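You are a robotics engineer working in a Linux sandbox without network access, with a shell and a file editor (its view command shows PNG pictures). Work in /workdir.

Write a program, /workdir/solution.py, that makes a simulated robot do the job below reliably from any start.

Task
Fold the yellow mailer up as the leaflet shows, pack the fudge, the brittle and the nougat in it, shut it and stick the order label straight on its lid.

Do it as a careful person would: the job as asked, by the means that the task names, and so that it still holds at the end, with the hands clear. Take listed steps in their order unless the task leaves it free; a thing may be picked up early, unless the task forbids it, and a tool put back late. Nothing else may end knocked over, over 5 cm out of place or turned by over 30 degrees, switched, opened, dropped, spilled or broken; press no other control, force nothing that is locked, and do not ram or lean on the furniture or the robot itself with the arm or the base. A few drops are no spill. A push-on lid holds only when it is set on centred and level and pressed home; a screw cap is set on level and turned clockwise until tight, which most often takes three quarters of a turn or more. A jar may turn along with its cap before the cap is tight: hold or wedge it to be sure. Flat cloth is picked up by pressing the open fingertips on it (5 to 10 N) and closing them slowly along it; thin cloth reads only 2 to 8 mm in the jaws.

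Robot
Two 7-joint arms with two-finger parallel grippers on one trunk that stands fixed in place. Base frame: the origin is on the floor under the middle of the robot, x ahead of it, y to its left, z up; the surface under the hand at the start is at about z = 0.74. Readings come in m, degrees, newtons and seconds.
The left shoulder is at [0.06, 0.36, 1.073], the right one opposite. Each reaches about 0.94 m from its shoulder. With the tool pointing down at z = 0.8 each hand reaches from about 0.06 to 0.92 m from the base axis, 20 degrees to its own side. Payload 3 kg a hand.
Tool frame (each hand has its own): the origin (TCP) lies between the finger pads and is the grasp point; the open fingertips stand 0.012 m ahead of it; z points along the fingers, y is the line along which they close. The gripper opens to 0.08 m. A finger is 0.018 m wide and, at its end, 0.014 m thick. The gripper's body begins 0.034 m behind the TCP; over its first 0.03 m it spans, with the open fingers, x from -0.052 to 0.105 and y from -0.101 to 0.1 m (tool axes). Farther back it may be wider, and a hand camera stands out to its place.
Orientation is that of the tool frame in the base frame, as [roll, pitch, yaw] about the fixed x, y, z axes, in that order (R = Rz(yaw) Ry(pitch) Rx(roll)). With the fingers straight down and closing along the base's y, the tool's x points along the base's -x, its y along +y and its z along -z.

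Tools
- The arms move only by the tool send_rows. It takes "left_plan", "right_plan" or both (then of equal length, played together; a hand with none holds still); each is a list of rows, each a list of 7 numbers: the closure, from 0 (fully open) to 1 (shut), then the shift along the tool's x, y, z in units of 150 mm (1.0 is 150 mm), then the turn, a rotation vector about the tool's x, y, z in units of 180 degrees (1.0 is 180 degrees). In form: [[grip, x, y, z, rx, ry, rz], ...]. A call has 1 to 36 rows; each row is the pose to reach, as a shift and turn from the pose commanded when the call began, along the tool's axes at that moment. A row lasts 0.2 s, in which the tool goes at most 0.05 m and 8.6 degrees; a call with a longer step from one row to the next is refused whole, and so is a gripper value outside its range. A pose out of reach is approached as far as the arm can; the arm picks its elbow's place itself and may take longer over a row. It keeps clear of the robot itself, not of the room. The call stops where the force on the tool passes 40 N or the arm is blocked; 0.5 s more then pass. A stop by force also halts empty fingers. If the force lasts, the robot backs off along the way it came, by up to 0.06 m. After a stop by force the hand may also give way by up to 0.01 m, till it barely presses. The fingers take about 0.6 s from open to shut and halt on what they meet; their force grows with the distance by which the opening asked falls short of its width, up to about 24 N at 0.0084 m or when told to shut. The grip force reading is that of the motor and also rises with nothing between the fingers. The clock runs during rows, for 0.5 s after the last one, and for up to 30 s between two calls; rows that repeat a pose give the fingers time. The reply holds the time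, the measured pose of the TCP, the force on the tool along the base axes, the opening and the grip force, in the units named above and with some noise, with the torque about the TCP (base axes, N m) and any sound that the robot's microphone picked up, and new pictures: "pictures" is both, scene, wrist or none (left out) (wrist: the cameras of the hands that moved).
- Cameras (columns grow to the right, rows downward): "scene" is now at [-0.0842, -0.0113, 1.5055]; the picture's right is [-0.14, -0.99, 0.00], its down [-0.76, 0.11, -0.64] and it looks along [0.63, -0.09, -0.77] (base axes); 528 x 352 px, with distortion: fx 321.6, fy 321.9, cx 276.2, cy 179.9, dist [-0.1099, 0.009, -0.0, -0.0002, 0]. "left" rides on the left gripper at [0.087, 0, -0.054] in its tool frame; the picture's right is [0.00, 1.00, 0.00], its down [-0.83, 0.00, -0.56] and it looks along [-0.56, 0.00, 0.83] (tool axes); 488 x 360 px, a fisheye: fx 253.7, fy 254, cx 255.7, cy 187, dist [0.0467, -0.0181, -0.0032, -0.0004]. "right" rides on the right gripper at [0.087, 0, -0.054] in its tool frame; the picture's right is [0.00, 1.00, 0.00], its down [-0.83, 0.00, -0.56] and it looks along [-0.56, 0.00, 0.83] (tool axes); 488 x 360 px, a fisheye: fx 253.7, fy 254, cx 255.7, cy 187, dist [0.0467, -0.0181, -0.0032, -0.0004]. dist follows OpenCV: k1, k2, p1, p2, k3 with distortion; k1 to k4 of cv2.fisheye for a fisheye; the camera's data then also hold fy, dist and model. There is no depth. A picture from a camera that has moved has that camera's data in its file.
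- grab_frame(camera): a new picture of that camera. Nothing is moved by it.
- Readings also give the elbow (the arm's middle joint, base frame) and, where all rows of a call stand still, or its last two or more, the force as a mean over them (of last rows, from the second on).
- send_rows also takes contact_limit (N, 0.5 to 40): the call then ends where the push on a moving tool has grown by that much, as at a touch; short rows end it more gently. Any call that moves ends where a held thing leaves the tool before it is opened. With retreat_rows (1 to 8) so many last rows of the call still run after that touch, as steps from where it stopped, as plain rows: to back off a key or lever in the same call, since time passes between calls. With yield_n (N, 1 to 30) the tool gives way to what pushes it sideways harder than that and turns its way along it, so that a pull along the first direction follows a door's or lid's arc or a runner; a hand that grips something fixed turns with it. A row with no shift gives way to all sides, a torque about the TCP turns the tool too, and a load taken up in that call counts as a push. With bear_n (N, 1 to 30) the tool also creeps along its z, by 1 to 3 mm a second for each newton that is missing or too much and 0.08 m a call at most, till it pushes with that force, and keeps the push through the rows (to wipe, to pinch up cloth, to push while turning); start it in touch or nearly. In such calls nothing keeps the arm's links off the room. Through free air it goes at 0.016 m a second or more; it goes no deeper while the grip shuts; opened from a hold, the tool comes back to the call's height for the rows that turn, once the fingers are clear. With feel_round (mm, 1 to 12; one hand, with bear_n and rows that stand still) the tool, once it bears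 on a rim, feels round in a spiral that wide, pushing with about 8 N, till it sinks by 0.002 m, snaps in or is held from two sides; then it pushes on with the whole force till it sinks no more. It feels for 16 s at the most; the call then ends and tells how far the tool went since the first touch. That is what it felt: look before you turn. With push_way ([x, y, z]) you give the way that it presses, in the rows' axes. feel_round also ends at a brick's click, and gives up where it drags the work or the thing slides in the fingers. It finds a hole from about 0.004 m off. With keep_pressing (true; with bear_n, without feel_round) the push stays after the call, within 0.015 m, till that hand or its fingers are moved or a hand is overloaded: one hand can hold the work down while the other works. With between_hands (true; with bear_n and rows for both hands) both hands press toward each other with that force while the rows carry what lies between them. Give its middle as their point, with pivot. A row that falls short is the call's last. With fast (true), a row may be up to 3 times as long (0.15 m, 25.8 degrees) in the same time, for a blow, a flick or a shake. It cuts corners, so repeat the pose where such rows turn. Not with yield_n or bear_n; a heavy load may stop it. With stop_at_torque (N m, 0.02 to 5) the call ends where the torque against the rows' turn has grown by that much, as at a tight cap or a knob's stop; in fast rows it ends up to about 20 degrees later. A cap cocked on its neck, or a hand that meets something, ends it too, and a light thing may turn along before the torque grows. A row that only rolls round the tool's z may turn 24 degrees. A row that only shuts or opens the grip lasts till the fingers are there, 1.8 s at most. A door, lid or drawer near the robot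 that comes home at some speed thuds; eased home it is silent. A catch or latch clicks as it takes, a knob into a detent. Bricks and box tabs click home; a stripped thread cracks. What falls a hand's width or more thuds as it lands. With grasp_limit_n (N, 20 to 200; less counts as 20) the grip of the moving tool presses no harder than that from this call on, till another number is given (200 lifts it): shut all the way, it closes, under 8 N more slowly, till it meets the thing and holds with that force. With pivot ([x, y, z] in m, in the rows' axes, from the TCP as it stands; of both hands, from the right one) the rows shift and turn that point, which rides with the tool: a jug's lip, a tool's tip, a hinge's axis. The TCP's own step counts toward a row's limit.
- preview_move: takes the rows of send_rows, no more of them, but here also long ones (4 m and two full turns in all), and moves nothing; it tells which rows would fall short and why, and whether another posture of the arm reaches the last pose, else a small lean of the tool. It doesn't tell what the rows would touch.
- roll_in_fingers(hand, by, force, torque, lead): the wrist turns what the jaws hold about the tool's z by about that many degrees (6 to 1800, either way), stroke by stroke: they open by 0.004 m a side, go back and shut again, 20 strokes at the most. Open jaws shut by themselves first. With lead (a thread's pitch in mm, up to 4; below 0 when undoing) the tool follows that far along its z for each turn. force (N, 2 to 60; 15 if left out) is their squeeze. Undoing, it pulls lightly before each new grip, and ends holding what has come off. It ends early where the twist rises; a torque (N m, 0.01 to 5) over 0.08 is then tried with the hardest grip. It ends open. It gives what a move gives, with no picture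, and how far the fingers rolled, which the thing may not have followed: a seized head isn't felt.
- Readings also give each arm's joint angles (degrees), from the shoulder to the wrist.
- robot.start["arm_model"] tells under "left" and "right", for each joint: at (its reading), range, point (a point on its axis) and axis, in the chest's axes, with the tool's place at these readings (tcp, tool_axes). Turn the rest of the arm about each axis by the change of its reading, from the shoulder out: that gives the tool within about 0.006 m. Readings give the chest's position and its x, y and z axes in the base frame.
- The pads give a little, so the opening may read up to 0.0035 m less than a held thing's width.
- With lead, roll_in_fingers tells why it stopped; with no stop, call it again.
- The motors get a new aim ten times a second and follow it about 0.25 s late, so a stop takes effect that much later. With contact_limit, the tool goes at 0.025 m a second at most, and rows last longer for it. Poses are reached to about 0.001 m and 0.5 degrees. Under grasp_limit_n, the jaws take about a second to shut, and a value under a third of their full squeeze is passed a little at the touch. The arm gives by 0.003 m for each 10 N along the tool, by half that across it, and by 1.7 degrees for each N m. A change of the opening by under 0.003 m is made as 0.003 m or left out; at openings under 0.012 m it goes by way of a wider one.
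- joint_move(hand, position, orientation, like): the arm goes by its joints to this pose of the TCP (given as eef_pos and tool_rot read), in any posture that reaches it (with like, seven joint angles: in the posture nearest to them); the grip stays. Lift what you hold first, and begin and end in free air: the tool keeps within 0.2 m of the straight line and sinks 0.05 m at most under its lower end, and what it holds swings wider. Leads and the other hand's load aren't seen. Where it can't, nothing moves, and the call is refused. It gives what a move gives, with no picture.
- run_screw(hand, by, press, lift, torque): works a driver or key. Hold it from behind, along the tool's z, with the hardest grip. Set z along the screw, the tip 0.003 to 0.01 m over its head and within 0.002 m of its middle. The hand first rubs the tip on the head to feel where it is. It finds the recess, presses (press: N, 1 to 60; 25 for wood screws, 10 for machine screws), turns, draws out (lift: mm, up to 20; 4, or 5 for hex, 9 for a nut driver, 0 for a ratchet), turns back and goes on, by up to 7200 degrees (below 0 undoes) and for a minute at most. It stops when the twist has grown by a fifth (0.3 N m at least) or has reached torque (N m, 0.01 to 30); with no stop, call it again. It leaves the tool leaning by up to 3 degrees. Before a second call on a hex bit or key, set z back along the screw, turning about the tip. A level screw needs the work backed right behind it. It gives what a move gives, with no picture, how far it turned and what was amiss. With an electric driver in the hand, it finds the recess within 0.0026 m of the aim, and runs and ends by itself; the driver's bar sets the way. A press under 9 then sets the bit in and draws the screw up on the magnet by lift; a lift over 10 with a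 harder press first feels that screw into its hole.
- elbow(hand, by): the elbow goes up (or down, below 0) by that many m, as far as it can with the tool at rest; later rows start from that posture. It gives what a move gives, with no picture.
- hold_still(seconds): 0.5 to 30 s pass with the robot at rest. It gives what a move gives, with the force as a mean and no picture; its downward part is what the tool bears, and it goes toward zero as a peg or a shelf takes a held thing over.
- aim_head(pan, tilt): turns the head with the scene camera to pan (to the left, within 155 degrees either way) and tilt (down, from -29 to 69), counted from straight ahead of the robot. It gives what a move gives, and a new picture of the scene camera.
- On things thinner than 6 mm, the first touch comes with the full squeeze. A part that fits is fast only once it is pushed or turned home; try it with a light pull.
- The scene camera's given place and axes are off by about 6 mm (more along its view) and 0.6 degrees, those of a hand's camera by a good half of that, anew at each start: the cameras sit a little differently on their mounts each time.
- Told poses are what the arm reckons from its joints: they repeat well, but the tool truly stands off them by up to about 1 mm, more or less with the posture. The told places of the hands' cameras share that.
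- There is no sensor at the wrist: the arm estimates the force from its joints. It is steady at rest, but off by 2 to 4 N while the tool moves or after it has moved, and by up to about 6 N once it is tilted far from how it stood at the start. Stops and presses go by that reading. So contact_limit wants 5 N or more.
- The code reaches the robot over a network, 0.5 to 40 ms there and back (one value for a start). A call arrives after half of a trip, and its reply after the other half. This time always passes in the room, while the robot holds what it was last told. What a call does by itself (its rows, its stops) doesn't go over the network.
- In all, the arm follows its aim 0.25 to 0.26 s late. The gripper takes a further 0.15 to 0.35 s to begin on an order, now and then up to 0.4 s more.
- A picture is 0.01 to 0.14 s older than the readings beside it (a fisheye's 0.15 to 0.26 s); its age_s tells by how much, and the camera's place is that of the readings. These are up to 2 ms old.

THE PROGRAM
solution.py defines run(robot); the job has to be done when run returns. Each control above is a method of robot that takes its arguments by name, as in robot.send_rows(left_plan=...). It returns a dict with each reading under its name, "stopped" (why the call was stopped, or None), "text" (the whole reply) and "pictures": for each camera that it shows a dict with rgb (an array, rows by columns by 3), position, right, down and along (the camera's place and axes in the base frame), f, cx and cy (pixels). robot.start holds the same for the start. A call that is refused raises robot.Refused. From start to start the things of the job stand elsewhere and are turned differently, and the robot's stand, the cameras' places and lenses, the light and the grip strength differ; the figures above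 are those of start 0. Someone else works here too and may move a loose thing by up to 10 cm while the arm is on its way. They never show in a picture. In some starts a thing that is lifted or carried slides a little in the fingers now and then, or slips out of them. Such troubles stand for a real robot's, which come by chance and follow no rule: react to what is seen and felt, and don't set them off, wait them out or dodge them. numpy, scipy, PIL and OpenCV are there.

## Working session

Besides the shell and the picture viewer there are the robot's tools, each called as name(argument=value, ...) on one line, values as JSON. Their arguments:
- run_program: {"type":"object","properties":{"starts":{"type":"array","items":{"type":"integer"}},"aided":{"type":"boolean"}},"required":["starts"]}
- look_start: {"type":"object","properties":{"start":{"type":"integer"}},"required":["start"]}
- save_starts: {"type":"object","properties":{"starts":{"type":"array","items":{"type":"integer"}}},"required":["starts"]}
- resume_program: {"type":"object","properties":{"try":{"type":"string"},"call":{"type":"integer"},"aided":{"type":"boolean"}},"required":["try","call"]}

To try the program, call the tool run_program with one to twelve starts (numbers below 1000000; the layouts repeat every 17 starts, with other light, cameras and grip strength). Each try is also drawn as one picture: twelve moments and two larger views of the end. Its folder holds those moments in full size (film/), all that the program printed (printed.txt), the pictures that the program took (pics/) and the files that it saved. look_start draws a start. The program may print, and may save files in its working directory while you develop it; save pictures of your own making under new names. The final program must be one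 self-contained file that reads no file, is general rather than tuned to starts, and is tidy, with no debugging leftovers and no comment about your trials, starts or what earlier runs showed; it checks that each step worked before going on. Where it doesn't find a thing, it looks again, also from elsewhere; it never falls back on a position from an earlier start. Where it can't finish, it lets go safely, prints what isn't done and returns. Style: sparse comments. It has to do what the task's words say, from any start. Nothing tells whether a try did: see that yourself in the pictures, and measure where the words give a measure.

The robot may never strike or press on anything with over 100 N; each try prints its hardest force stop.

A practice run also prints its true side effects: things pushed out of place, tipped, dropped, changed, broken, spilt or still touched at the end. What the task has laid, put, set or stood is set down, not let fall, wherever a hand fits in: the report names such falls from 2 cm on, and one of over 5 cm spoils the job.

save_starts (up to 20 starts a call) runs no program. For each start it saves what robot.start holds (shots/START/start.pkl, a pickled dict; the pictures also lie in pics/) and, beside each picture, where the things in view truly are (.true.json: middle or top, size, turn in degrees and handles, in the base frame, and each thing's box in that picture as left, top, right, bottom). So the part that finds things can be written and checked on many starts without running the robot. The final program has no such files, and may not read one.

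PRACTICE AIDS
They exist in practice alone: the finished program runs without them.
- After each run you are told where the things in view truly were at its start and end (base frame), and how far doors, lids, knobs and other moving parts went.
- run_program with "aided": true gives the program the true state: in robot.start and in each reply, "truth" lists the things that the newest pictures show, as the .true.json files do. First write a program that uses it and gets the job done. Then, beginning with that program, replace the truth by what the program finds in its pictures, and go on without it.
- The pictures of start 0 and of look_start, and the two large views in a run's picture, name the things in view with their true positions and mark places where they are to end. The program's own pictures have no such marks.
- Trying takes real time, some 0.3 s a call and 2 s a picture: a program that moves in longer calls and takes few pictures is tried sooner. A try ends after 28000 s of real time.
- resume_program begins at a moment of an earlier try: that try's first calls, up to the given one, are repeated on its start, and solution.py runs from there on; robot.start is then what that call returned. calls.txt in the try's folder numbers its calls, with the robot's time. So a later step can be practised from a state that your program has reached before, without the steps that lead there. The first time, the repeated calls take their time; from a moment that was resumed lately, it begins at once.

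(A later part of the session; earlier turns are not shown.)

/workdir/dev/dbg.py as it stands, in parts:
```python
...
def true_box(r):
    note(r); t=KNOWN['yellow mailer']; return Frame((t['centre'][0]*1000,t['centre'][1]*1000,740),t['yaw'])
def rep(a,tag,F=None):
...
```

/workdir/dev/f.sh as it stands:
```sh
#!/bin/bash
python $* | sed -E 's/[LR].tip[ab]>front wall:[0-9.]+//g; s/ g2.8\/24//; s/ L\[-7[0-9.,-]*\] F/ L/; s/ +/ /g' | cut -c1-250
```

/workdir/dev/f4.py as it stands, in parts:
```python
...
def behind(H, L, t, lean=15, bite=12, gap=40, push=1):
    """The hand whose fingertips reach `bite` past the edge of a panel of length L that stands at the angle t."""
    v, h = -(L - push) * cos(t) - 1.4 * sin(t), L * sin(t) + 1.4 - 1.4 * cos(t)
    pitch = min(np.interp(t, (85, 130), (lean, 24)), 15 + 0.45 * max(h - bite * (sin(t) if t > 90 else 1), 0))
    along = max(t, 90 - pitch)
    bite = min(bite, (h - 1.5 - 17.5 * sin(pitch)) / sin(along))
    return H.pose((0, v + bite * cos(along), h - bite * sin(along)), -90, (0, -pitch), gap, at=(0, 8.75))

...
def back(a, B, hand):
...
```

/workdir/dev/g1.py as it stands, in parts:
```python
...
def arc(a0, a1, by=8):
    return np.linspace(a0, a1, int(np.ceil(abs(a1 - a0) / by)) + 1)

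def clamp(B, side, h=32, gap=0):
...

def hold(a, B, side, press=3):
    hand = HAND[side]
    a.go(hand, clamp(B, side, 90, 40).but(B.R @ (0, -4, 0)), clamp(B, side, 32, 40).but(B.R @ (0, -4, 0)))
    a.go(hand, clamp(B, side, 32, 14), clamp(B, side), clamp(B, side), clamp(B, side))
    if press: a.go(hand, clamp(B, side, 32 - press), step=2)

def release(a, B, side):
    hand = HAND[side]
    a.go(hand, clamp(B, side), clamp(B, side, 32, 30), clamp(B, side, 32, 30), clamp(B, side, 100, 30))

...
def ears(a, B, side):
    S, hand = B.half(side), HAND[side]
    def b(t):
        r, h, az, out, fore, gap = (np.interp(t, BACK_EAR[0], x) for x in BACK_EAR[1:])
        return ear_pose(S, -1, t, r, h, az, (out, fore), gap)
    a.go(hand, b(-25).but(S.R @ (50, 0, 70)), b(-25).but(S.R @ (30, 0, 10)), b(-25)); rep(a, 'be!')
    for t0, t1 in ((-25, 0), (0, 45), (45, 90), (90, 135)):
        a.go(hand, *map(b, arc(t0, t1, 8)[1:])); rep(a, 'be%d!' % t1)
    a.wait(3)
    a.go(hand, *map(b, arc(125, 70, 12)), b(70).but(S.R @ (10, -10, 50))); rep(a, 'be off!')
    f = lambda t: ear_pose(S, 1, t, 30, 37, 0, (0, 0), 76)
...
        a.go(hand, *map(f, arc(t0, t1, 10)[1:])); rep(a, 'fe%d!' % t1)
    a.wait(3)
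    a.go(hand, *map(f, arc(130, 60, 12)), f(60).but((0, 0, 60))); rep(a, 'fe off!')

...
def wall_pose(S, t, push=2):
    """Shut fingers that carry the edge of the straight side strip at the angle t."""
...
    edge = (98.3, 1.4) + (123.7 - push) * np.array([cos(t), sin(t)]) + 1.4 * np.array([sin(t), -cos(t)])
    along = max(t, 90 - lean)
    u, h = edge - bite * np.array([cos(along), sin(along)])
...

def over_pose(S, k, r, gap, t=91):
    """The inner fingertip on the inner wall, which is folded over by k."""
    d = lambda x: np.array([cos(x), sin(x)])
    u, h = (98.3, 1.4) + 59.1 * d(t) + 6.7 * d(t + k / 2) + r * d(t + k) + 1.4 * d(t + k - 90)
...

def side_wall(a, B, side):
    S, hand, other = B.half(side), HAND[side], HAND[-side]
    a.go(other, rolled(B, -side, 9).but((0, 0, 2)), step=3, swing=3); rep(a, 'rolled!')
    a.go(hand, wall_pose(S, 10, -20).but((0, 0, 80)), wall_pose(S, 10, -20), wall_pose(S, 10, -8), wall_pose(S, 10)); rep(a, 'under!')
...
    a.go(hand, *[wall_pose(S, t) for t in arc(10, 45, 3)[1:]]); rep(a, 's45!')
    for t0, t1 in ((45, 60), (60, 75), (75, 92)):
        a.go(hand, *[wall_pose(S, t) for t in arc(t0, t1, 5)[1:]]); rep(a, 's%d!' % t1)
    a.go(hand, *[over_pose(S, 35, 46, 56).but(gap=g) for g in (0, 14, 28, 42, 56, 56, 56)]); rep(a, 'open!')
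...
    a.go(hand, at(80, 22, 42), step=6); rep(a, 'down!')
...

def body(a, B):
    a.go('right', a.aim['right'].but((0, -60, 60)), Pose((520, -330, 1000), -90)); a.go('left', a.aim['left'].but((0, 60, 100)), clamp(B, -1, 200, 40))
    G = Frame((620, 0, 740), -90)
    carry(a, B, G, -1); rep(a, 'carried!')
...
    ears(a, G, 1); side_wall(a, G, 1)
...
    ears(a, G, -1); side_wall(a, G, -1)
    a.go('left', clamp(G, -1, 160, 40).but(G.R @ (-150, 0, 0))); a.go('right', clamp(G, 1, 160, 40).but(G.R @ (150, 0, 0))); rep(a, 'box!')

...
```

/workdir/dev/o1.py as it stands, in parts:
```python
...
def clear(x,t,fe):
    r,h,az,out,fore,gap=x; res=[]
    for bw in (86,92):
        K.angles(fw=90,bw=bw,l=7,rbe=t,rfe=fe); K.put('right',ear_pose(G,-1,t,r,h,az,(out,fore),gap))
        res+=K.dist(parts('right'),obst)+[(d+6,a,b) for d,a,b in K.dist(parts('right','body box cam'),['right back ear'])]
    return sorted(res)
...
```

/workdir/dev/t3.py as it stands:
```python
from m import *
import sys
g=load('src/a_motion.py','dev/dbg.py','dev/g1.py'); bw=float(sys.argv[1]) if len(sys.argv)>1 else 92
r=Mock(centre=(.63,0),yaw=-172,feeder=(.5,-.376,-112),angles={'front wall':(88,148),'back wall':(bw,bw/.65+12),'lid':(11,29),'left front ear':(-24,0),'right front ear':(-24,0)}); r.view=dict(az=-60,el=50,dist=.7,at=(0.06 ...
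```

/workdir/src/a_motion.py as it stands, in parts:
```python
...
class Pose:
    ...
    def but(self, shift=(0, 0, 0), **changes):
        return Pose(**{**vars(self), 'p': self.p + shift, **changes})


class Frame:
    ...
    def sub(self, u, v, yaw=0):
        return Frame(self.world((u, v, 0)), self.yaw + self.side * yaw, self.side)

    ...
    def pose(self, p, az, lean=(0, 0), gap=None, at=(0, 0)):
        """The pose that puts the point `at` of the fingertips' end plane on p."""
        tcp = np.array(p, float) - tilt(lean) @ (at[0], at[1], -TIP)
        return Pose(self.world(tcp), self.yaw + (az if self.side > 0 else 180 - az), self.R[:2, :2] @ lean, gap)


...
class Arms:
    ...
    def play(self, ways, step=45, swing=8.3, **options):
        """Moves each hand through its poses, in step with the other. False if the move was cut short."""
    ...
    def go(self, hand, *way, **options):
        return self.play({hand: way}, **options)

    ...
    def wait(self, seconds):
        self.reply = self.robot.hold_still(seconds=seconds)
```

```bash
cd /workdir; python - <<'E'
s=open('dev/g1.py').read()
old=s[s.index("    a.go(hand, *[over_pose(S, 35"):s.index("def body")]
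s=s.replace(old,'''    a.go(hand, *[over_pose(S, 35, 46, 56).but(gap=g) for g in (0, 14, 28, 42, 56, 56, 56)]); rep(a, 'open!')
    at = lambda u, h, gap: S.pose((u, -22, h), -90, (0, 0), gap)
    a.go(hand, *[over_pose(S, k, 46, 56) for k in arc(35, 80, 6)[1:]], at(86, 53, 56), step=8); rep(a, 'flat!')
    a.go(hand, at(81, 52, 44), at(81, 52, 44), step=5); rep(a, 'astride!')
    release(a, B, -side); rep(a, 'released')
    push = lambda v, h: S.pose((-60, v, h), 180, (0, 0), 60, at=(0, 30))
    a.go(other, clamp(B, -side, 200, 60).but(S.R @ (-70, -30, 0)), push(0, 260).but(S.R @ (-50, 0, 0)), push(110, 260), push(110, 205)); a.go(other, push(24, 205), step=10); rep(a, 'upright!')
    a.go(hand, at(80, 22, 42), step=6); rep(a, 'down!')
    a.go(hand, *[at(95 - g * 15 / 42, 22, g) for g in (35, 28, 21, 14, 7, 0, 0, 0, 0)]); rep(a, 'shut!')
    for h in (20, 18):
        a.go(hand, at(95, h, 0)); rep(a, 'press')
    a.go(hand, at(95, 22, 0), at(95, 22, 30), at(95, 22, 30), at(95, 22, 30)); rep(a, 'opened')
    a.play({hand: [at(95, 90, 30)], other: [push(60, 205), push(60, 260), push(-60, 260).but(S.R @ (-100, 0, 0))]}); rep(a, 'done!')

''')
s=s.replace("return S.pose((u, -5, h), -90, (0, 0), gap, at","return S.pose((u, -22, h), -90, (0, 0), gap, at").replace("return S.pose((u, -5, h), az,","return S.pose((u, np.interp(t, (45, 92), (-5, -22)), h), az,")
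s=s.replace("f(-25).but((0, 0, 50)), f(-25))","f(-50).but((0, 0, 50)), f(-50))").replace("((-25, 90), (90, 142))","((-50, 90), (90, 145))")
s=s.replace("release(a, G, -1); a.go('left', clamp(G, -1, 130, 40).but(G.R @ (-100, 0, 0))); rep(a, 'swapped')\n    hold(a, G, 1)","G = true_box(a.reply); hold(a, G, 1)").replace("    release(a, G, 1); a.go('left'","    a.go('left'")
open('dev/g1.py','w').write(s)
E
cat > dev/x4.py <<'E'
def run(robot):
    global HOLD, SIDE, VAR
    HOLD = 4; SIDE = -1; VAR = (35, 2)
    a = Arms(robot); B = true_box(a.reply); hand = 'left'; L = 58.4
    H = B.sub(-25, -58.9); a.aim['left'].gap = 40; a.aim['right'].gap = 70
    a.go(hand, *[behind(H, L, t, bite=14).but((0, 0, -np.interp(t, (134, 153), (0, 6.5)))) for t in arc(140, 153, 2)], step=2); rep(a, 'over')
    a.wait(10); rep(a, 'held')
    a.go(hand, *[behind(H, L + 3, t) for t in arc(145, 75)], behind(H, L + 50, 65)); rep(a, 'off!')
    a.go('right', a.aim['right'].but((0, 0, 110)))
    back(a, true_box(a.reply), 'right')
    body(a, true_box(a.reply))
E
cat src/a_motion.py dev/dbg.py dev/f4.py dev/g1.py dev/x4.py > solution.py; cd dev; sed -i "s/(77,132)/(88,148)/; s/(7,22)/(11,29)/; s/(-13,0)/(-24,0)/g; s/back ear'/front ear'/g" t3.py; ./f.sh t3.py 74 | sed -E 's/ R\[7[0-9.,-]*\] F/ R/' | cut -c1-240 | sed -n '10,14p;19,32p;48,60p'
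```

```text
fe! 35.9 fw=90 bw=67 l=10 lfe=-24 rfe=-24 rbe=73 [620,0,742 y-90.0 t0] L[0.0,0.3,7.3] R[104.7,-134.6,49.2] F[0.0,0.0,0.0] g76.0/0 
fe90! 39.2 fw=90 bw=67 l=10 lfe=-24 rfe=89 rbe=73 [621,0,741 y-89.6 t0] L[0.1,0.6,7.3] R[105.4,-75.4,49.2] F[0.8,-0.5,-0.1] g75.9/0 R.diagb>right front ear:8.0
fe145! 40.9 fw=90 bw=67 l=10 lfe=-24 rfe=144 rbe=73 [620,0,741 y-89.9 t0] L[0.0,0.3,7.3] R[1.4,0.6,0.0] g76.1/0 
fe off! 46.2 fw=90 bw=67 l=10 lfe=-24 rfe=84 rbe=73 [620,-0,742 y-90.1 t0] L[0.0,0.2,7.4] R[120.7,-83.5,109.2] F[0.0,0.0,0.0] g76.0/0 
rolled! 47.5 fw=90 bw=66 l=10 lfe=-24 low=2.5 lwt=4.2 rfe=84 rbe=73 row=-0.6 [620,1,758 y-90.1 t7] L[-80.3,-58.9,50.7] F[2.7,0.1,3.9] R[121.9,-83.4,109.2] F[0.0,0.0,0.0] g76.0/0 
s75! 57.6 fw=90 bw=65 l=10 lfe=-24 rfe=88 rbe=78 row=67 rwt=9 riw=7 [620,2,741 y-90.0 t0] L[-3.2,-0.4,7.1] R[145.0,-15.8,111.0] F[1.2,-0.0,0.5] g0.0/22 
s92! 58.9 fw=90 bw=64 l=10 lfe=-24 rfe=89 rbe=87 row=86 rwt=7 riw=4.8 [620,2,741 y-90.0 t0] L[-3.1,-0.4,7.1] R[112.4,-21.9,116.9] F[0.0,0.0,0.0] g0.0/22 
open! 60.8 fw=90 bw=65 l=10 lfe=-24 rfe=90 rbe=92 row=91 rwt=19 riw=15 [620,2,741 y-90.0 t0] L[-3.1,0.1,7.0] R[112.8,-21.9,117.2] F[1.7,0.5,0.2] g55.7/1 
flat! 63.5 fw=90 bw=65 l=10 lfe=-24 rfe=89 rbe=94 row=90 rwt=29 riw=82 [620,2,741 y-90.0 t0] L[-3.0,-0.4,7.2] R[87.6,-22.0,66.2] F[0.3,-0.2,2.5] g56.0/0 GAP 20 box/body
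astride! 64.6 fw=90 bw=64 l=10 lfe=-24 rfe=89 rbe=89 row=88 rwt=27 riw=87 [620,2,741 y-90.0 t0] L[-3.0,-0.4,7.2] R[82.6,-22.1,65.3] F[0.1,-0.3,2.8] g44.0/0 GAP 14 box/body
released 66.1 fw=85 bw=64 l=10 lfe=-24 rfe=89 rbe=90 row=88 rwt=27 riw=87 [620,1,741 y-89.9 t0] L[0.0,0.0,0.0] g30.0/0 R[82.1,-22.1,65.2] F[0.2,-0.2,2.5] g44.0/0 GAP 12 box/body
upright! 71.1 fw=85 bw=64 l=10 lfe=-24 rfe=89 rbe=89 row=88 rwt=27 riw=87 [620,1,741 y-89.9 t0] R[82.1,-22.2,65.1] F[0.3,-0.2,2.2] g43.9/0 
down! 72.8 fw=85 bw=64 l=10 lfe=-24 rfe=89 rbe=89 row=90 rwt=15 riw=115 [620,1,741 y-89.9 t0] R[-5.0,-0.0,32.1] g43.0/3 R.tipa>right inner wall:14.9
shut! 74.3 fw=85 bw=64 l=10 lfe=-24 rfe=89 rbe=89 row=90 rwt=16 riw=114 [620,-5,742 y-90.0 t0] R[-0.3,-0.0,2.8] g42.8/24 force R.tipa>right inner wall:25.2 R.tipb>right outer wall:12.4
press 75.0 fw=85 bw=64 l=10 lfe=-24 rfe=89 rbe=89 row=90 rwt=16 riw=114 [620,-7,741 y-89.9 t0] R[0.4,0.3,4.0] g42.9/24 force R.tipb>right outer wall:12.0 R.tipa>right inner wall:23.8
press 75.7 fw=85 bw=64 l=10 lfe=-24 rfe=89 rbe=89 row=90 rwt=16 riw=114 [620,-8,741 y-89.9 t0] R[0.5,-0.0,2.9] g42.8/24 force R.tipb>right outer wall:12.1 R.tipa>right inner wall:21.4
opened 77.0 fw=85 bw=64 l=10 lfe=-24 rfe=89 rbe=89 row=90 rwt=15 riw=116 [620,-8,741 y-89.9 t0] R[-16.7,0.7,33.6] g41.7/24 R.tipb>right outer wall:23.1 R.tipa>right inner wall:20.7
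done! 79.1 fw=85 bw=64 l=10 lfe=-24 low=2.5 lwt=4.8 liw=3.9 rfe=89 rbe=89 row=89 rwt=16 riw=108 [621,-21,770 y-90.0 t11] R[-0.1,0.0,0.0] g34.2/12 R.tipa>right inner wall:25.0 R.tipb>right outer wall:14.4
held! 84.9 fw=84 bw=68 l=10 lfe=-24 rfe=84 rbe=78 row=47 rwt=26 riw=88 [580,10,741 y-71.4 t0] R[92.1,-54.8,82.5] F[-0.1,0.0,1.6] g0.0/22 force R.tipb>right outer wall:10.8 R.tipa>right inner wall:19.5 R.tipb>right inner wall:54.3
s75! 125.9 fw=79 bw=64 l=50 lfe=-24 llw=16 rfe=84 rbe=72 row=55 rwt=22 riw=76 [609,-52,741 y-90.6 t0] L[-172.6,-6.7,108.2] F[0.0,0.0,0.0] g0.0/22 R[45.8,-46.9,41.2] F[0.3,-0.0,0.6] g0.0/22 R.diaga>front wall:0.4 R.body>lid:0.2 R.cam>right i
s92! 127.2 fw=79 bw=64 l=49 lfe=-24 llw=16 rfe=84 rbe=72 row=55 rwt=22 riw=76 [609,-52,741 y-90.6 t0] L[-140.1,-12.5,114.0] F[0.0,-0.1,0.0] g0.0/22 R[45.7,-46.9,41.2] F[0.2,0.0,0.7] g0.0/22 R.diaga>front wall:0.4 R.body>lid:0.1 R.cam>right 
open! 129.1 fw=79 bw=64 l=49 lfe=-24 llw=16 rfe=84 rbe=72 row=55 rwt=22 riw=76 [609,-52,741 y-90.6 t0] L[-140.1,-12.5,114.4] F[0.0,-0.1,0.0] g56.0/0 R[45.7,-46.9,41.2] F[0.2,-0.0,0.7] g0.0/22 R.diaga>front wall:0.4 R.cam>right inner wall:0.
flat! 131.8 fw=79 bw=62 l=51 lfe=-24 llw=14 rfe=84 rbe=72 row=55 rwt=22 riw=76 [609,-52,741 y-90.7 t0] L[-115.7,-12.2,62.4] F[-0.0,-0.1,0.1] g56.0/0 R[45.8,-46.8,41.2] F[0.2,0.0,0.7] g0.0/22 R.diaga>front wall:0.4 L.body>tuck flap:0.2 R.cam
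astride! 132.9 fw=79 bw=63 l=50 lfe=-24 llw=14 rfe=84 rbe=72 row=55 rwt=22 riw=76 [609,-52,741 y-90.7 t0] L[-110.7,-12.1,61.4] F[-0.0,-0.1,0.1] g44.0/0 R[45.8,-46.8,41.2] F[0.2,0.0,0.7] g0.0/22 R.diaga>front wall:0.4 L.box>left lid wing:0.3
released 134.4 fw=84 bw=59 l=44 lfe=-24 llw=15 rfe=84 rbe=72 row=50 rwt=19 riw=68 [600,-53,743 y-91.5 t2] L[-112.2,-3.9,61.4] F[0.0,0.0,0.0] g44.0/0 R[44.6,-36.5,111.9] F[0.0,0.0,0.0] g30.0/0 R.diaga>front wall:0.4 L.box>left lid wing:0.4 R
upright! 139.4 fw=84 bw=67 l=51 lfe=-24 llw=15 rfe=84 rbe=72 row=49 rwt=19 riw=67 [610,-51,741 y-98.5 t0] L[-107.7,-27.6,61.4] F[0.0,0.0,0.0] g44.0/0 R.body>tuck flap:0.6 L.box>left lid wing:0.3 L.arm6>tuck flap:0.5
down! 141.1 fw=84 bw=66 l=52 lfe=-24 llw=15 rfe=84 rbe=72 row=49 rwt=19 riw=67 [610,-51,741 y-98.5 t0] L[-106.8,-27.3,31.4] F[0.0,0.0,0.0] g42.0/0 L.arm6>tuck flap:0.2
shut! 143.4 fw=84 bw=69 l=53 lfe=-24 llw=15 rfe=84 rbe=72 row=49 rwt=19 riw=67 [610,-51,742 y-98.5 t0] L[-121.8,-29.5,31.4] F[0.0,-0.1,-0.0] g0.0/22 L.box>left lid wing:0.2
press 144.1 fw=84 bw=69 l=53 lfe=-24 llw=15 rfe=84 rbe=72 row=49 rwt=19 riw=67 [610,-51,742 y-98.5 t0] L[-121.8,-29.5,29.4] F[0.0,-0.1,0.0] g0.0/22 L.box>left lid wing:0.1
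press 144.8 fw=84 bw=69 l=53 lfe=-24 llw=15 rfe=84 rbe=72 row=49 rwt=19 riw=67 [610,-51,742 y-98.5 t0] L[-121.8,-29.5,27.4] F[-0.0,-0.1,0.0] g0.0/22 L.box>left lid wing:0.1
opened 146.1 fw=84 bw=69 l=53 lfe=-24 llw=15 rfe=84 rbe=72 row=49 rwt=19 riw=67 [610,-51,741 y-98.5 t0] L[-121.8,-29.5,31.4] F[0.0,-0.0,-0.0] g30.0/0 L.box>left lid wing:0.1
done! 148.2 fw=84 bw=66 l=50 lfe=-24 llw=15 rfe=84 rbe=72 row=49 rwt=19 riw=67 [610,-51,741 y-98.6 t0] L[-121.3,-30.3,99.4] F[0.0,-0.1,-0.0] g30.0/0 L.body>tuck flap:0.1
```

```bash
cd /workdir; cat src/a_motion.py; echo ------; cat dev/g1.py; echo ------; cat dev/x4.py
```

```text
"""Folds the mailer, packs the three sweets, shuts it and labels it. Lengths in mm, angles in degrees."""
import cv2
import numpy as np
from scipy import ndimage, optimize
from scipy.spatial.transform import Rotation

HANDS = ('left', 'right')
OTHER = {'left': 'right', 'right': 'left'}
TIP = 12.2
FINGER = 14.5
FLIP = np.diag([1., -1., -1.])


class Failed(Exception):
    pass


def sin(a):
    return np.sin(np.radians(a))


def cos(a):
    return np.cos(np.radians(a))


def wrap(a, span=360):
    return (a + span / 2) % span - span / 2


def heading(v):
    return np.degrees(np.arctan2(v[1], v[0]))


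def turn(vector):
    return cv2.Rodrigues(np.radians(np.asarray(vector, float)))[0]


def spin(a):
    return turn((0, 0, a))


def tilt(lean):
    return turn((-lean[1], lean[0], 0))


class Pose:
    """A TCP place, the hand camera's bearing, the way the hand leans, and the jaws' opening."""

    def __init__(self, p, az, lean=(0, 0), gap=None):
        self.p, self.az, self.lean, self.gap = np.array(p, float), az, np.array(lean, float), gap

    @property
    def R(self):
        return tilt(self.lean) @ spin(self.az) @ FLIP

    def but(self, shift=(0, 0, 0), **changes):
        return Pose(**{**vars(self), 'p': self.p + shift, **changes})


class Frame:
    """Level axes u, v, h with their origin on the table; with side = -1 the u axis is mirrored."""

    def __init__(self, origin, yaw, side=1):
        self.o, self.yaw, self.side = np.array(origin, float), wrap(yaw), side
        self.R = spin(yaw) * (side, 1, 1)

    def world(self, p):
        return self.o + np.asarray(p, float) @ self.R.T

    def local(self, p):
        return (np.asarray(p, float) - self.o) @ self.R

    def sub(self, u, v, yaw=0):
        return Frame(self.world((u, v, 0)), self.yaw + self.side * yaw, self.side)

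    def half(self, side):
        return Frame(self.o, self.yaw, side)

    def pose(self, p, az, lean=(0, 0), gap=None, at=(0, 0)):
        """The pose that puts the point `at` of the fingertips' end plane on p."""
        tcp = np.array(p, float) - tilt(lean) @ (at[0], at[1], -TIP)
        return Pose(self.world(tcp), self.yaw + (az if self.side > 0 else 180 - az), self.R[:2, :2] @ lean, gap)


def unwind(hand, az):
    middle = 113 if hand == 'left' else -113
    return middle + wrap(az - middle)


class Arms:
    def __init__(self, robot):
        self.robot, self.reply = robot, robot.start
        self.aim = {hand: self.measured(hand) for hand in HANDS}

    def gap(self, hand):
        return 1000 * self.reply[hand + '_finger_gap']

    def force(self, hand):
        return np.array(self.reply[hand + '_contact_force'])

    def measured(self, hand):
        R = Rotation.from_euler('xyz', self.reply[hand + '_tool_rot'], degrees=True).as_matrix()
        up = -R[:, 2]
        lean = up[:2] / max(np.hypot(*up[:2]), 1e-9) * np.degrees(np.arccos(min(1, up[2])))
        az = heading(tilt(lean).T @ R[:, 0])
        return Pose(1000 * np.array(self.reply[hand + '_eef_pos']), az, lean, self.gap(hand))

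    def rows(self, hand, poses):
        p, R = self.aim[hand].p, self.aim[hand].R
        return [[float(np.clip(1 - q.gap / 80, 0, 1)), *map(float, (q.p - p) @ R / 150),
                 *map(float, Rotation.from_matrix(R.T @ q.R).as_rotvec() / np.pi)] for q in poses]

    def interpolate(self, ways, step, swing):
        last = {hand: self.aim[hand] for hand in ways}
        paths = {hand: [] for hand in ways}
        for i in range(max(map(len, ways.values()))):
            legs, n = {}, 1
            for hand, way in ways.items():
                a, b = last[hand], way[min(i, len(way) - 1)]
                a = a.but(az=unwind(hand, a.az))
                b = b.but(az=unwind(hand, b.az), gap=a.gap if b.gap is None else b.gap)
                angle = abs(b.az - a.az) + np.linalg.norm(b.lean - a.lean)
                n = max(n, int(np.ceil(max(np.linalg.norm(b.p - a.p) / step, angle / swing) - 1e-6)))
                legs[hand], last[hand] = (a, b), b
            for hand, (a, b) in legs.items():
                paths[hand] += [Pose(a.p + t * (b.p - a.p), a.az + t * (b.az - a.az), a.lean + t * (b.lean - a.lean),
                                     a.gap + t * (b.gap - a.gap)) for t in np.arange(1, n + 1) / n]
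        return paths

    def play(self, ways, step=45, swing=8.3, **options):
        """Moves each hand through its poses, in step with the other. False if the move was cut short."""
        paths = self.interpolate(ways, step, swing)
        total = len(next(iter(paths.values())))
        size = 20 if any(np.ptp([q.az for q in path]) > 150 for path in paths.values()) else 36
        for i in range(0, total, size):
            plans = {hand + '_plan': self.rows(hand, path[i:i + size]) for hand, path in paths.items()}
            self.reply = self.robot.send_rows(**plans, **options)
            for hand, path in paths.items():
                self.aim[hand] = path[i:i + size][-1]
            short = 'as far as the arm can' in self.reply['text']
            if short or self.reply['stopped']:
                for hand in HANDS if self.reply['stopped'] else paths:
                    self.aim[hand] = self.measured(hand).but(gap=self.aim[hand].gap)
                return False
        return True

    def go(self, hand, *way, **options):
        return self.play({hand: way}, **options)

    def grip(self, hand, gap, **options):
        pose = self.aim[hand].but(gap=gap)
        return self.go(hand, pose, pose, **options)

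    def wait(self, seconds):
        self.reply = self.robot.hold_still(seconds=seconds)
------
HAND = {1: 'right', -1: 'left'}
def arc(a0, a1, by=8):
    return np.linspace(a0, a1, int(np.ceil(abs(a1 - a0) / by)) + 1)

def clamp(B, side, h=32, gap=0):
    return B.half(side).pose((74, -58.9, h), 0, (8, 0), gap)

def hold(a, B, side, press=3):
    hand = HAND[side]
    a.go(hand, clamp(B, side, 90, 40).but(B.R @ (0, -4, 0)), clamp(B, side, 32, 40).but(B.R @ (0, -4, 0)))
    a.go(hand, clamp(B, side, 32, 14), clamp(B, side), clamp(B, side), clamp(B, side))
    if press: a.go(hand, clamp(B, side, 32 - press), step=2)

def release(a, B, side):
    hand = HAND[side]
    a.go(hand, clamp(B, side), clamp(B, side, 32, 30), clamp(B, side, 32, 30), clamp(B, side, 100, 30))

def carry(a, B, G, side):
    hold(a, B, side, 0); rep(a, 'pinched!')
    a.go(HAND[side], *[clamp(Frame(B.o + t * (G.o - B.o), B.yaw + t * wrap(G.yaw - B.yaw)), side) for t in np.linspace(0, 1, 6)], step=20, swing=5)

BACK_EAR = np.array([(-25, 46, 30, 15, 32, -3, 78), (0, 48, 32, 13, 30, 0, 78), (30, 48, 30, -5, 28, 0, 72), (60, 46, 35, -45, 24, -13, 56),
                     (100, 36, 38, -75, 14, -15, 40), (135, 36, 38, -84, 8, -12, 28)]).T
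def ear_pose(S, k, t, r, h, az, lean, gap, wall=90):
    """The outer or hind fingertip behind an ear (k = 1 front, -1 back) that stands at the angle t."""
    along, push = np.array([cos(t), k * sin(t)]), np.array([-sin(t), k * cos(t)])
    x, y = np.array([cos(az), sin(az)]), np.array([-sin(az), cos(az)])
    p = np.array([94.9, -k * 58.9]) + r * along - (8.75 * abs(push @ x) + 6.65 * abs(push @ y) + 1.4) * push
    p[1] -= k * (h + 8) * cos(wall)
    return S.pose((*(p - 8 * sin(np.array(lean))), h), az, lean, gap, at=y * (gap / 2 + 6.65))

def ears(a, B, side):
    S, hand = B.half(side), HAND[side]
    def b(t):
        r, h, az, out, fore, gap = (np.interp(t, BACK_EAR[0], x) for x in BACK_EAR[1:])
        return ear_pose(S, -1, t, r, h, az, (out, fore), gap)
    a.go(hand, b(-25).but(S.R @ (50, 0, 70)), b(-25).but(S.R @ (30, 0, 10)), b(-25)); rep(a, 'be!')
    for t0, t1 in ((-25, 0), (0, 45), (45, 90), (90, 135)):
        a.go(hand, *map(b, arc(t0, t1, 8)[1:])); rep(a, 'be%d!' % t1)
    a.wait(3)
    a.go(hand, *map(b, arc(125, 70, 12)), b(70).but(S.R @ (10, -10, 50))); rep(a, 'be off!')
    f = lambda t: ear_pose(S, 1, t, 30, 37, 0, (0, 0), 76)
    a.go(hand, f(-50).but((0, 0, 50)), f(-50)); rep(a, 'fe!')
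    for t0, t1 in ((-50, 90), (90, 145)):
        a.go(hand, *map(f, arc(t0, t1, 10)[1:])); rep(a, 'fe%d!' % t1)
    a.wait(3)
    a.go(hand, *map(f, arc(130, 60, 12)), f(60).but((0, 0, 60))); rep(a, 'fe off!')

def rolled(B, side, t, h=32):
    """The holder's pose with the blank tipped by t about the side crease next to it."""
    u, z = 98.3 - 24.3 * cos(t) + h * sin(t), 24.3 * sin(t) + h * cos(t)
    return B.half(side).pose((u, -58.9, z), 0, (8 + t, 0), 0)

def wall_pose(S, t, push=2):
    """Shut fingers that carry the edge of the straight side strip at the angle t."""
    lean, az, bite = np.interp(t, (10, 30, 60, 95), (20, 25, 20, 5)), np.interp(t, (35, 75), (0, -90)), np.interp(t, (10, 35), (14, 17))
    edge = (98.3, 1.4) + (123.7 - push) * np.array([cos(t), sin(t)]) + 1.4 * np.array([sin(t), -cos(t)])
    along = max(t, 90 - lean)
    u, h = edge - bite * np.array([cos(along), sin(along)])
    return S.pose((u, np.interp(t, (45, 92), (-5, -22)), h), az, (lean, 0), 0, at=(-8.75 * abs(cos(az)) - 13.3 * abs(sin(az)), 0))

def over_pose(S, k, r, gap, t=91):
    """The inner fingertip on the inner wall, which is folded over by k."""
    d = lambda x: np.array([cos(x), sin(x)])
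    u, h = (98.3, 1.4) + 59.1 * d(t) + 6.7 * d(t + k / 2) + r * d(t + k) + 1.4 * d(t + k - 90)
    return S.pose((u, -22, h), -90, (0, 0), gap, at=(-13.3 - gap / 2, 0))

def side_wall(a, B, side):
    S, hand, other = B.half(side), HAND[side], HAND[-side]
    a.go(other, rolled(B, -side, 9).but((0, 0, 2)), step=3, swing=3); rep(a, 'rolled!')
    a.go(hand, wall_pose(S, 10, -20).but((0, 0, 80)), wall_pose(S, 10, -20), wall_pose(S, 10, -8), wall_pose(S, 10)); rep(a, 'under!')
    a.go(other, clamp(B, -side), clamp(B, -side, 29), step=3, swing=2); rep(a, 'lowered!')
    a.go(hand, *[wall_pose(S, t) for t in arc(10, 45, 3)[1:]]); rep(a, 's45!')
    for t0, t1 in ((45, 60), (60, 75), (75, 92)):
        a.go(hand, *[wall_pose(S, t) for t in arc(t0, t1, 5)[1:]]); rep(a, 's%d!' % t1)
    a.go(hand, *[over_pose(S, 35, 46, 56).but(gap=g) for g in (0, 14, 28, 42, 56, 56, 56)]); rep(a, 'open!')
    at = lambda u, h, gap: S.pose((u, -22, h), -90, (0, 0), gap)
    a.go(hand, *[over_pose(S, k, 46, 56) for k in arc(35, 80, 6)[1:]], at(86, 53, 56), step=8); rep(a, 'flat!')
    a.go(hand, at(81, 52, 44), at(81, 52, 44), step=5); rep(a, 'astride!')
    release(a, B, -side); rep(a, 'released')
    push = lambda v, h: S.pose((-60, v, h), 180, (0, 0), 60, at=(0, 30))
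    a.go(other, clamp(B, -side, 200, 60).but(S.R @ (-70, -30, 0)), push(0, 260).but(S.R @ (-50, 0, 0)), push(110, 260), push(110, 205)); a.go(other, push(24, 205), step=10); rep(a, 'upright!')
    a.go(hand, at(80, 22, 42), step=6); rep(a, 'down!')
    a.go(hand, *[at(95 - g * 15 / 42, 22, g) for g in (35, 28, 21, 14, 7, 0, 0, 0, 0)]); rep(a, 'shut!')
    for h in (20, 18):
        a.go(hand, at(95, h, 0)); rep(a, 'press')
    a.go(hand, at(95, 22, 0), at(95, 22, 30), at(95, 22, 30), at(95, 22, 30)); rep(a, 'opened')
    a.play({hand: [at(95, 90, 30)], other: [push(60, 205), push(60, 260), push(-60, 260).but(S.R @ (-100, 0, 0))]}); rep(a, 'done!')

def body(a, B):
    a.go('right', a.aim['right'].but((0, -60, 60)), Pose((520, -330, 1000), -90)); a.go('left', a.aim['left'].but((0, 60, 100)), clamp(B, -1, 200, 40))
    G = Frame((620, 0, 740), -90)
    carry(a, B, G, -1); rep(a, 'carried!')
    a.go('left', clamp(G, -1, 29), step=2); rep(a, 'pressed')
    ears(a, G, 1); side_wall(a, G, 1)
    G = true_box(a.reply); hold(a, G, 1); rep(a, 'held!')
    ears(a, G, -1); side_wall(a, G, -1)
    a.go('left', clamp(G, -1, 160, 40).but(G.R @ (-150, 0, 0))); a.go('right', clamp(G, 1, 160, 40).but(G.R @ (150, 0, 0))); rep(a, 'box!')

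def run(robot):
    a = Arms(robot); body(a, true_box(a.reply))
------
def run(robot):
    global HOLD, SIDE, VAR
    HOLD = 4; SIDE = -1; VAR = (35, 2)
    a = Arms(robot); B = true_box(a.reply); hand = 'left'; L = 58.4
    H = B.sub(-25, -58.9); a.aim['left'].gap = 40; a.aim['right'].gap = 70
    a.go(hand, *[behind(H, L, t, bite=14).but((0, 0, -np.interp(t, (134, 153), (0, 6.5)))) for t in arc(140, 153, 2)], step=2); rep(a, 'over')
    a.wait(10); rep(a, 'held')
    a.go(hand, *[behind(H, L + 3, t) for t in arc(145, 75)], behind(H, L + 50, 65)); rep(a, 'off!')
    a.go('right', a.aim['right'].but((0, 0, 110)))
    back(a, true_box(a.reply), 'right')
    body(a, true_box(a.reply))
```

```bash
cd /workdir; cat dev/f4.py; echo -----; cat dev/dbg.py; echo -----; cat dev/t3.py; cat dev/f.sh; cat dev/x2.py
```

```text
def arc(a0, a1, by=8):
    return np.linspace(a0, a1, int(np.ceil(abs(a1 - a0) / by)) + 1)

def corner(H, v, h, yaw=20):
    """An upright hand, camera outward and turned by yaw, whose leading fingertip corner is at (0, v, h)."""
    return H.pose((0, v, h), yaw - 90, (0, 0), 0, at=(0, 8.75 * cos(yaw) + 13.3 * abs(sin(yaw))))

def behind(H, L, t, lean=15, bite=12, gap=40, push=1):
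    """The hand whose fingertips reach `bite` past the edge of a panel of length L that stands at the angle t."""
    v, h = -(L - push) * cos(t) - 1.4 * sin(t), L * sin(t) + 1.4 - 1.4 * cos(t)
    pitch = min(np.interp(t, (85, 130), (lean, 24)), 15 + 0.45 * max(h - bite * (sin(t) if t > 90 else 1), 0))
    along = max(t, 90 - pitch)
    bite = min(bite, (h - 1.5 - 17.5 * sin(pitch)) / sin(along))
    return H.pose((0, v + bite * cos(along), h - bite * sin(along)), -90, (0, -pitch), gap, at=(0, 8.75))

def crack(a, hand, H, L, hold, top, by, pre):
    other = OTHER[hand]
    holder = hold(H.sub(0, 2))
    a.play({hand: [corner(H, -L - 7, 80), corner(H, -L - 7, 7)], other: [holder.but((0, 0, 80)), holder.but((0, 0, 7))]})
    a.go(hand, corner(H, -L - 7, -0.4), corner(H, -L + 2, -0.4), step=2.5); rep(a, 'touch')
    a.go(other, holder.but((0, 0, -7)), step=2.2); rep(a, 'hold')
    H = H.sub(0, 2)
    on = lambda t, r: corner(H, -r * cos(t), r * sin(t) - 0.4)
    a.go(hand, on(0, L - pre[0]), step=2); rep(a, 'pre')
    for t0, t1 in ((0, top / 2), (top / 2, top)):
        a.go(hand, *[on(t, L - np.interp(t, (0, 20), pre)) for t in arc(t0, t1, by)[1:]]); rep(a, 'c%d!' % t1)
    a.wait(1); a.go(hand, on(top * 0.9, L - 2), on(top * 0.8, L + 2), *[on(t, L + 14) for t in arc(top * 0.7, top * 0.4)], step=15); rep(a, 'let go!')
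    return H

def front(a, B, hand):
    L = 58.4
    H = crack(a, hand, B.sub(-25, -58.9), L, lambda H: H.pose((0, 96, 2.8), 90, (0, 18), 70, at=(0, 8.75)), 45, 2.5, (3, 3))
    a.go(hand, behind(H, L, 16, push=-12), behind(H, L, 16), step=8); rep(a, 'in!')
    for t0, t1 in ((16, 55), (55, 90), (90, 145)):
        a.go(hand, *[behind(H, L, t) for t in arc(t0, t1, 5)[1:]]); rep(a, 'f%d!' % t1)
    a.wait(HOLD)
    a.go(hand, *[behind(H, L + 3, t) for t in arc(135, 65)], behind(H, L + 50, 65)); rep(a, 'off!')
    a.go(OTHER[hand], a.aim[OTHER[hand]].but((0, 0, 110))); rep(a, 'free')

def back(a, B, hand):
    other = OTHER[hand]; L = 226.6
    H = crack(a, hand, B.sub(0, 58.9, 180), L, lambda H: H.pose((0, 76, 2.8), 90, (0, -4), 70, at=(0, -8.75)), 36, 1.3, (2, 3))
    at = lambda t, **k: behind(H, L, t, **{'bite': 22, 'push': VAR[1], 'lean': VAR[0], **k})
    a.go(hand, at(4, push=-10), step=15); a.go(hand, at(4), step=6); rep(a, 'in!')
    for t0, t1, by in ((4, 30, 2), (30, 45, 3), (45, 60, 3), (60, 84, 4)):
        a.go(hand, *map(at, arc(t0, t1, by)[1:])); rep(a, 'b%d!' % t1)
    a.wait(2)
    a.go(hand, *[at(t, push=-2) for t in arc(76, 26, 6)]); rep(a, 'rest!')
    side = 1 if H.R[0, 0] * SIDE > 0 else -1
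    holder = H.pose((side * 190, 59, 2.8), 90 - 90 * side, (side * 15, 0), 70, at=(side * 8.75, 0))
    a.go(other, a.aim[other].but((0, 0, 90)), holder.but((0, 0, 90)), holder.but((0, 0, 7)))
    a.go(other, holder.but((0, 0, -5)), step=2.2); rep(a, 'side!')
    for t0, t1 in ((26, 60), (60, 90), (90, 125), (125, 155)):
        a.go(hand, *map(at, arc(t0, t1, 5)[1:])); rep(a, 'b%d!' % t1)
    a.wait(HOLD); rep(a, 'held')
    a.go(hand, *[at(t, push=-3) for t in arc(145, 60)]); a.wait(1); rep(a, 'off!')
    a.go(other, holder.but((0, 0, 100))); a.wait(5); rep(a, 'end!')

def run(robot):
    global HOLD, SIDE, VAR
    HOLD = 4 if QUIET or robot.start['pictures']['scene']['f'] > 295 else 25; SIDE = -1; VAR = (35, 2) if HOLD == 4 else (25, 1)
    a = Arms(robot); B = true_box(a.reply); hand = 'right' if abs(B.yaw) < 90 else 'left'
    front(a, B, hand)
    back(a, true_box(a.reply), OTHER[hand])
-----

LOG=[]
def log(*a):
    LOG.append(' '.join(str(x) for x in a))
    if QUIET: print(LOG[-1])
    else: open('log.txt','w').write('\n'.join(LOG)+'\n')
QUIET=False
KNOWN={}
def short(n): return ''.join(w[0] for w in n[14:].split())
def note(r):
    for t in r.get('truth') or []: KNOWN[t['name']]=t
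def angs(r): return {short(t['name']):t['now'] for t in r.get('truth') or [] if 'now' in t}
def true_box(r):
    note(r); t=KNOWN['yellow mailer']; return Frame((t['centre'][0]*1000,t['centre'][1]*1000,740),t['yaw'])
def rep(a,tag,F=None):
    r=a.reply; note(r); t=KNOWN.get('yellow mailer'); s=''
    if F is None and t: F=true_box(r)
    for h in HANDS:
        m=a.measured(h); p=F.local(m.p) if F else m.p
        if p[2]<200 or not F: s+=f" {h[0].upper()}{np.round(p,1).tolist()} F{np.round(a.force(h)@F.R if F else a.force(h),1).tolist()} g{a.gap(h):.1f}/{r[h+'_grip_force']:.0f}".replace(', ',',')
    extra=[l[:200] for l in r['text'].split('\n') if 'as far as' in l or 'sound' in l or 'click' in l]
    log(tag,r['time_s'],' '.join(f'{k}={v:.{int(abs(v)<5)}f}' for k,v in angs(r).items() if abs(v)>0.4),f"[{t['centre'][0]*1000:.0f},{t['centre'][1]*1000:.0f},{t['centre'][2]*1000:.0f} y{t['yaw']} t{t['tilt']}]" if t else '',s,(r['stopped'] or '')[:60],*extra,a.robot.notes() if QUIET else '')
    if QUIET and tag[-1]=='!': a.robot.shot(tag,**getattr(a.robot,'view',{}))
-----
from m import *
import sys
g=load('src/a_motion.py','dev/dbg.py','dev/g1.py'); bw=float(sys.argv[1]) if len(sys.argv)>1 else 92
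r=Mock(centre=(.63,0),yaw=-172,feeder=(.5,-.376,-112),angles={'front wall':(88,148),'back wall':(bw,bw/.65+12),'lid':(11,29),'left front ear':(-24,0),'right front ear':(-24,0)}); r.view=dict(az=-60,el=50,dist=.7,at=(0.06,0,.07)); g['run'](r); r.shots=r.shots[-20:]; r.sheet(cols=5)
#!/bin/bash
python $* | sed -E 's/[LR].tip[ab]>front wall:[0-9.]+//g; s/ g2.8\/24//; s/ L\[-7[0-9.,-]*\] F/ L/; s/ +/ /g' | cut -c1-250
def overfold(a, hand, H):
    L = 226.6
    at = lambda t, bite, sink=0: behind(H, L, t, lean=24, bite=bite, push=2).but((0, 0, -sink))
    a.go(hand, at(125, 22), at(125, 176), step=15); rep(a, 'slid!')
    a.go(hand, *[at(t, 176, np.interp(t, (134, 145), (0, 4))) for t in arc(125, 145, 2)], step=3); rep(a, '145!')
    for t, sink in ((147.5, 6),):
        a.go(hand, at(t, 176, sink), step=1.5); rep(a, '%d!' % t)
    a.wait(10); rep(a, 'held')
    a.go(hand, *[at(t, 176) for t in arc(148, 110, 6)], at(110, 176).but(H.R @ (0, -70, 10)), step=15); rep(a, 'off!')
    a.wait(3); rep(a, 'later')

def run(robot):
    a = Arms(robot); B = true_box(a.reply); a.aim['left'].gap = 70; a.aim['right'].gap = 40
    overfold(a, 'right', B.sub(0, 58.9, 180))
    a.go('left', a.aim['left'].but((0, 0, 100))); a.go('right', a.aim['right'].but(B.R @ (0, 20, 150))); rep(a, 'end')
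    body(a, true_box(a.reply))
```

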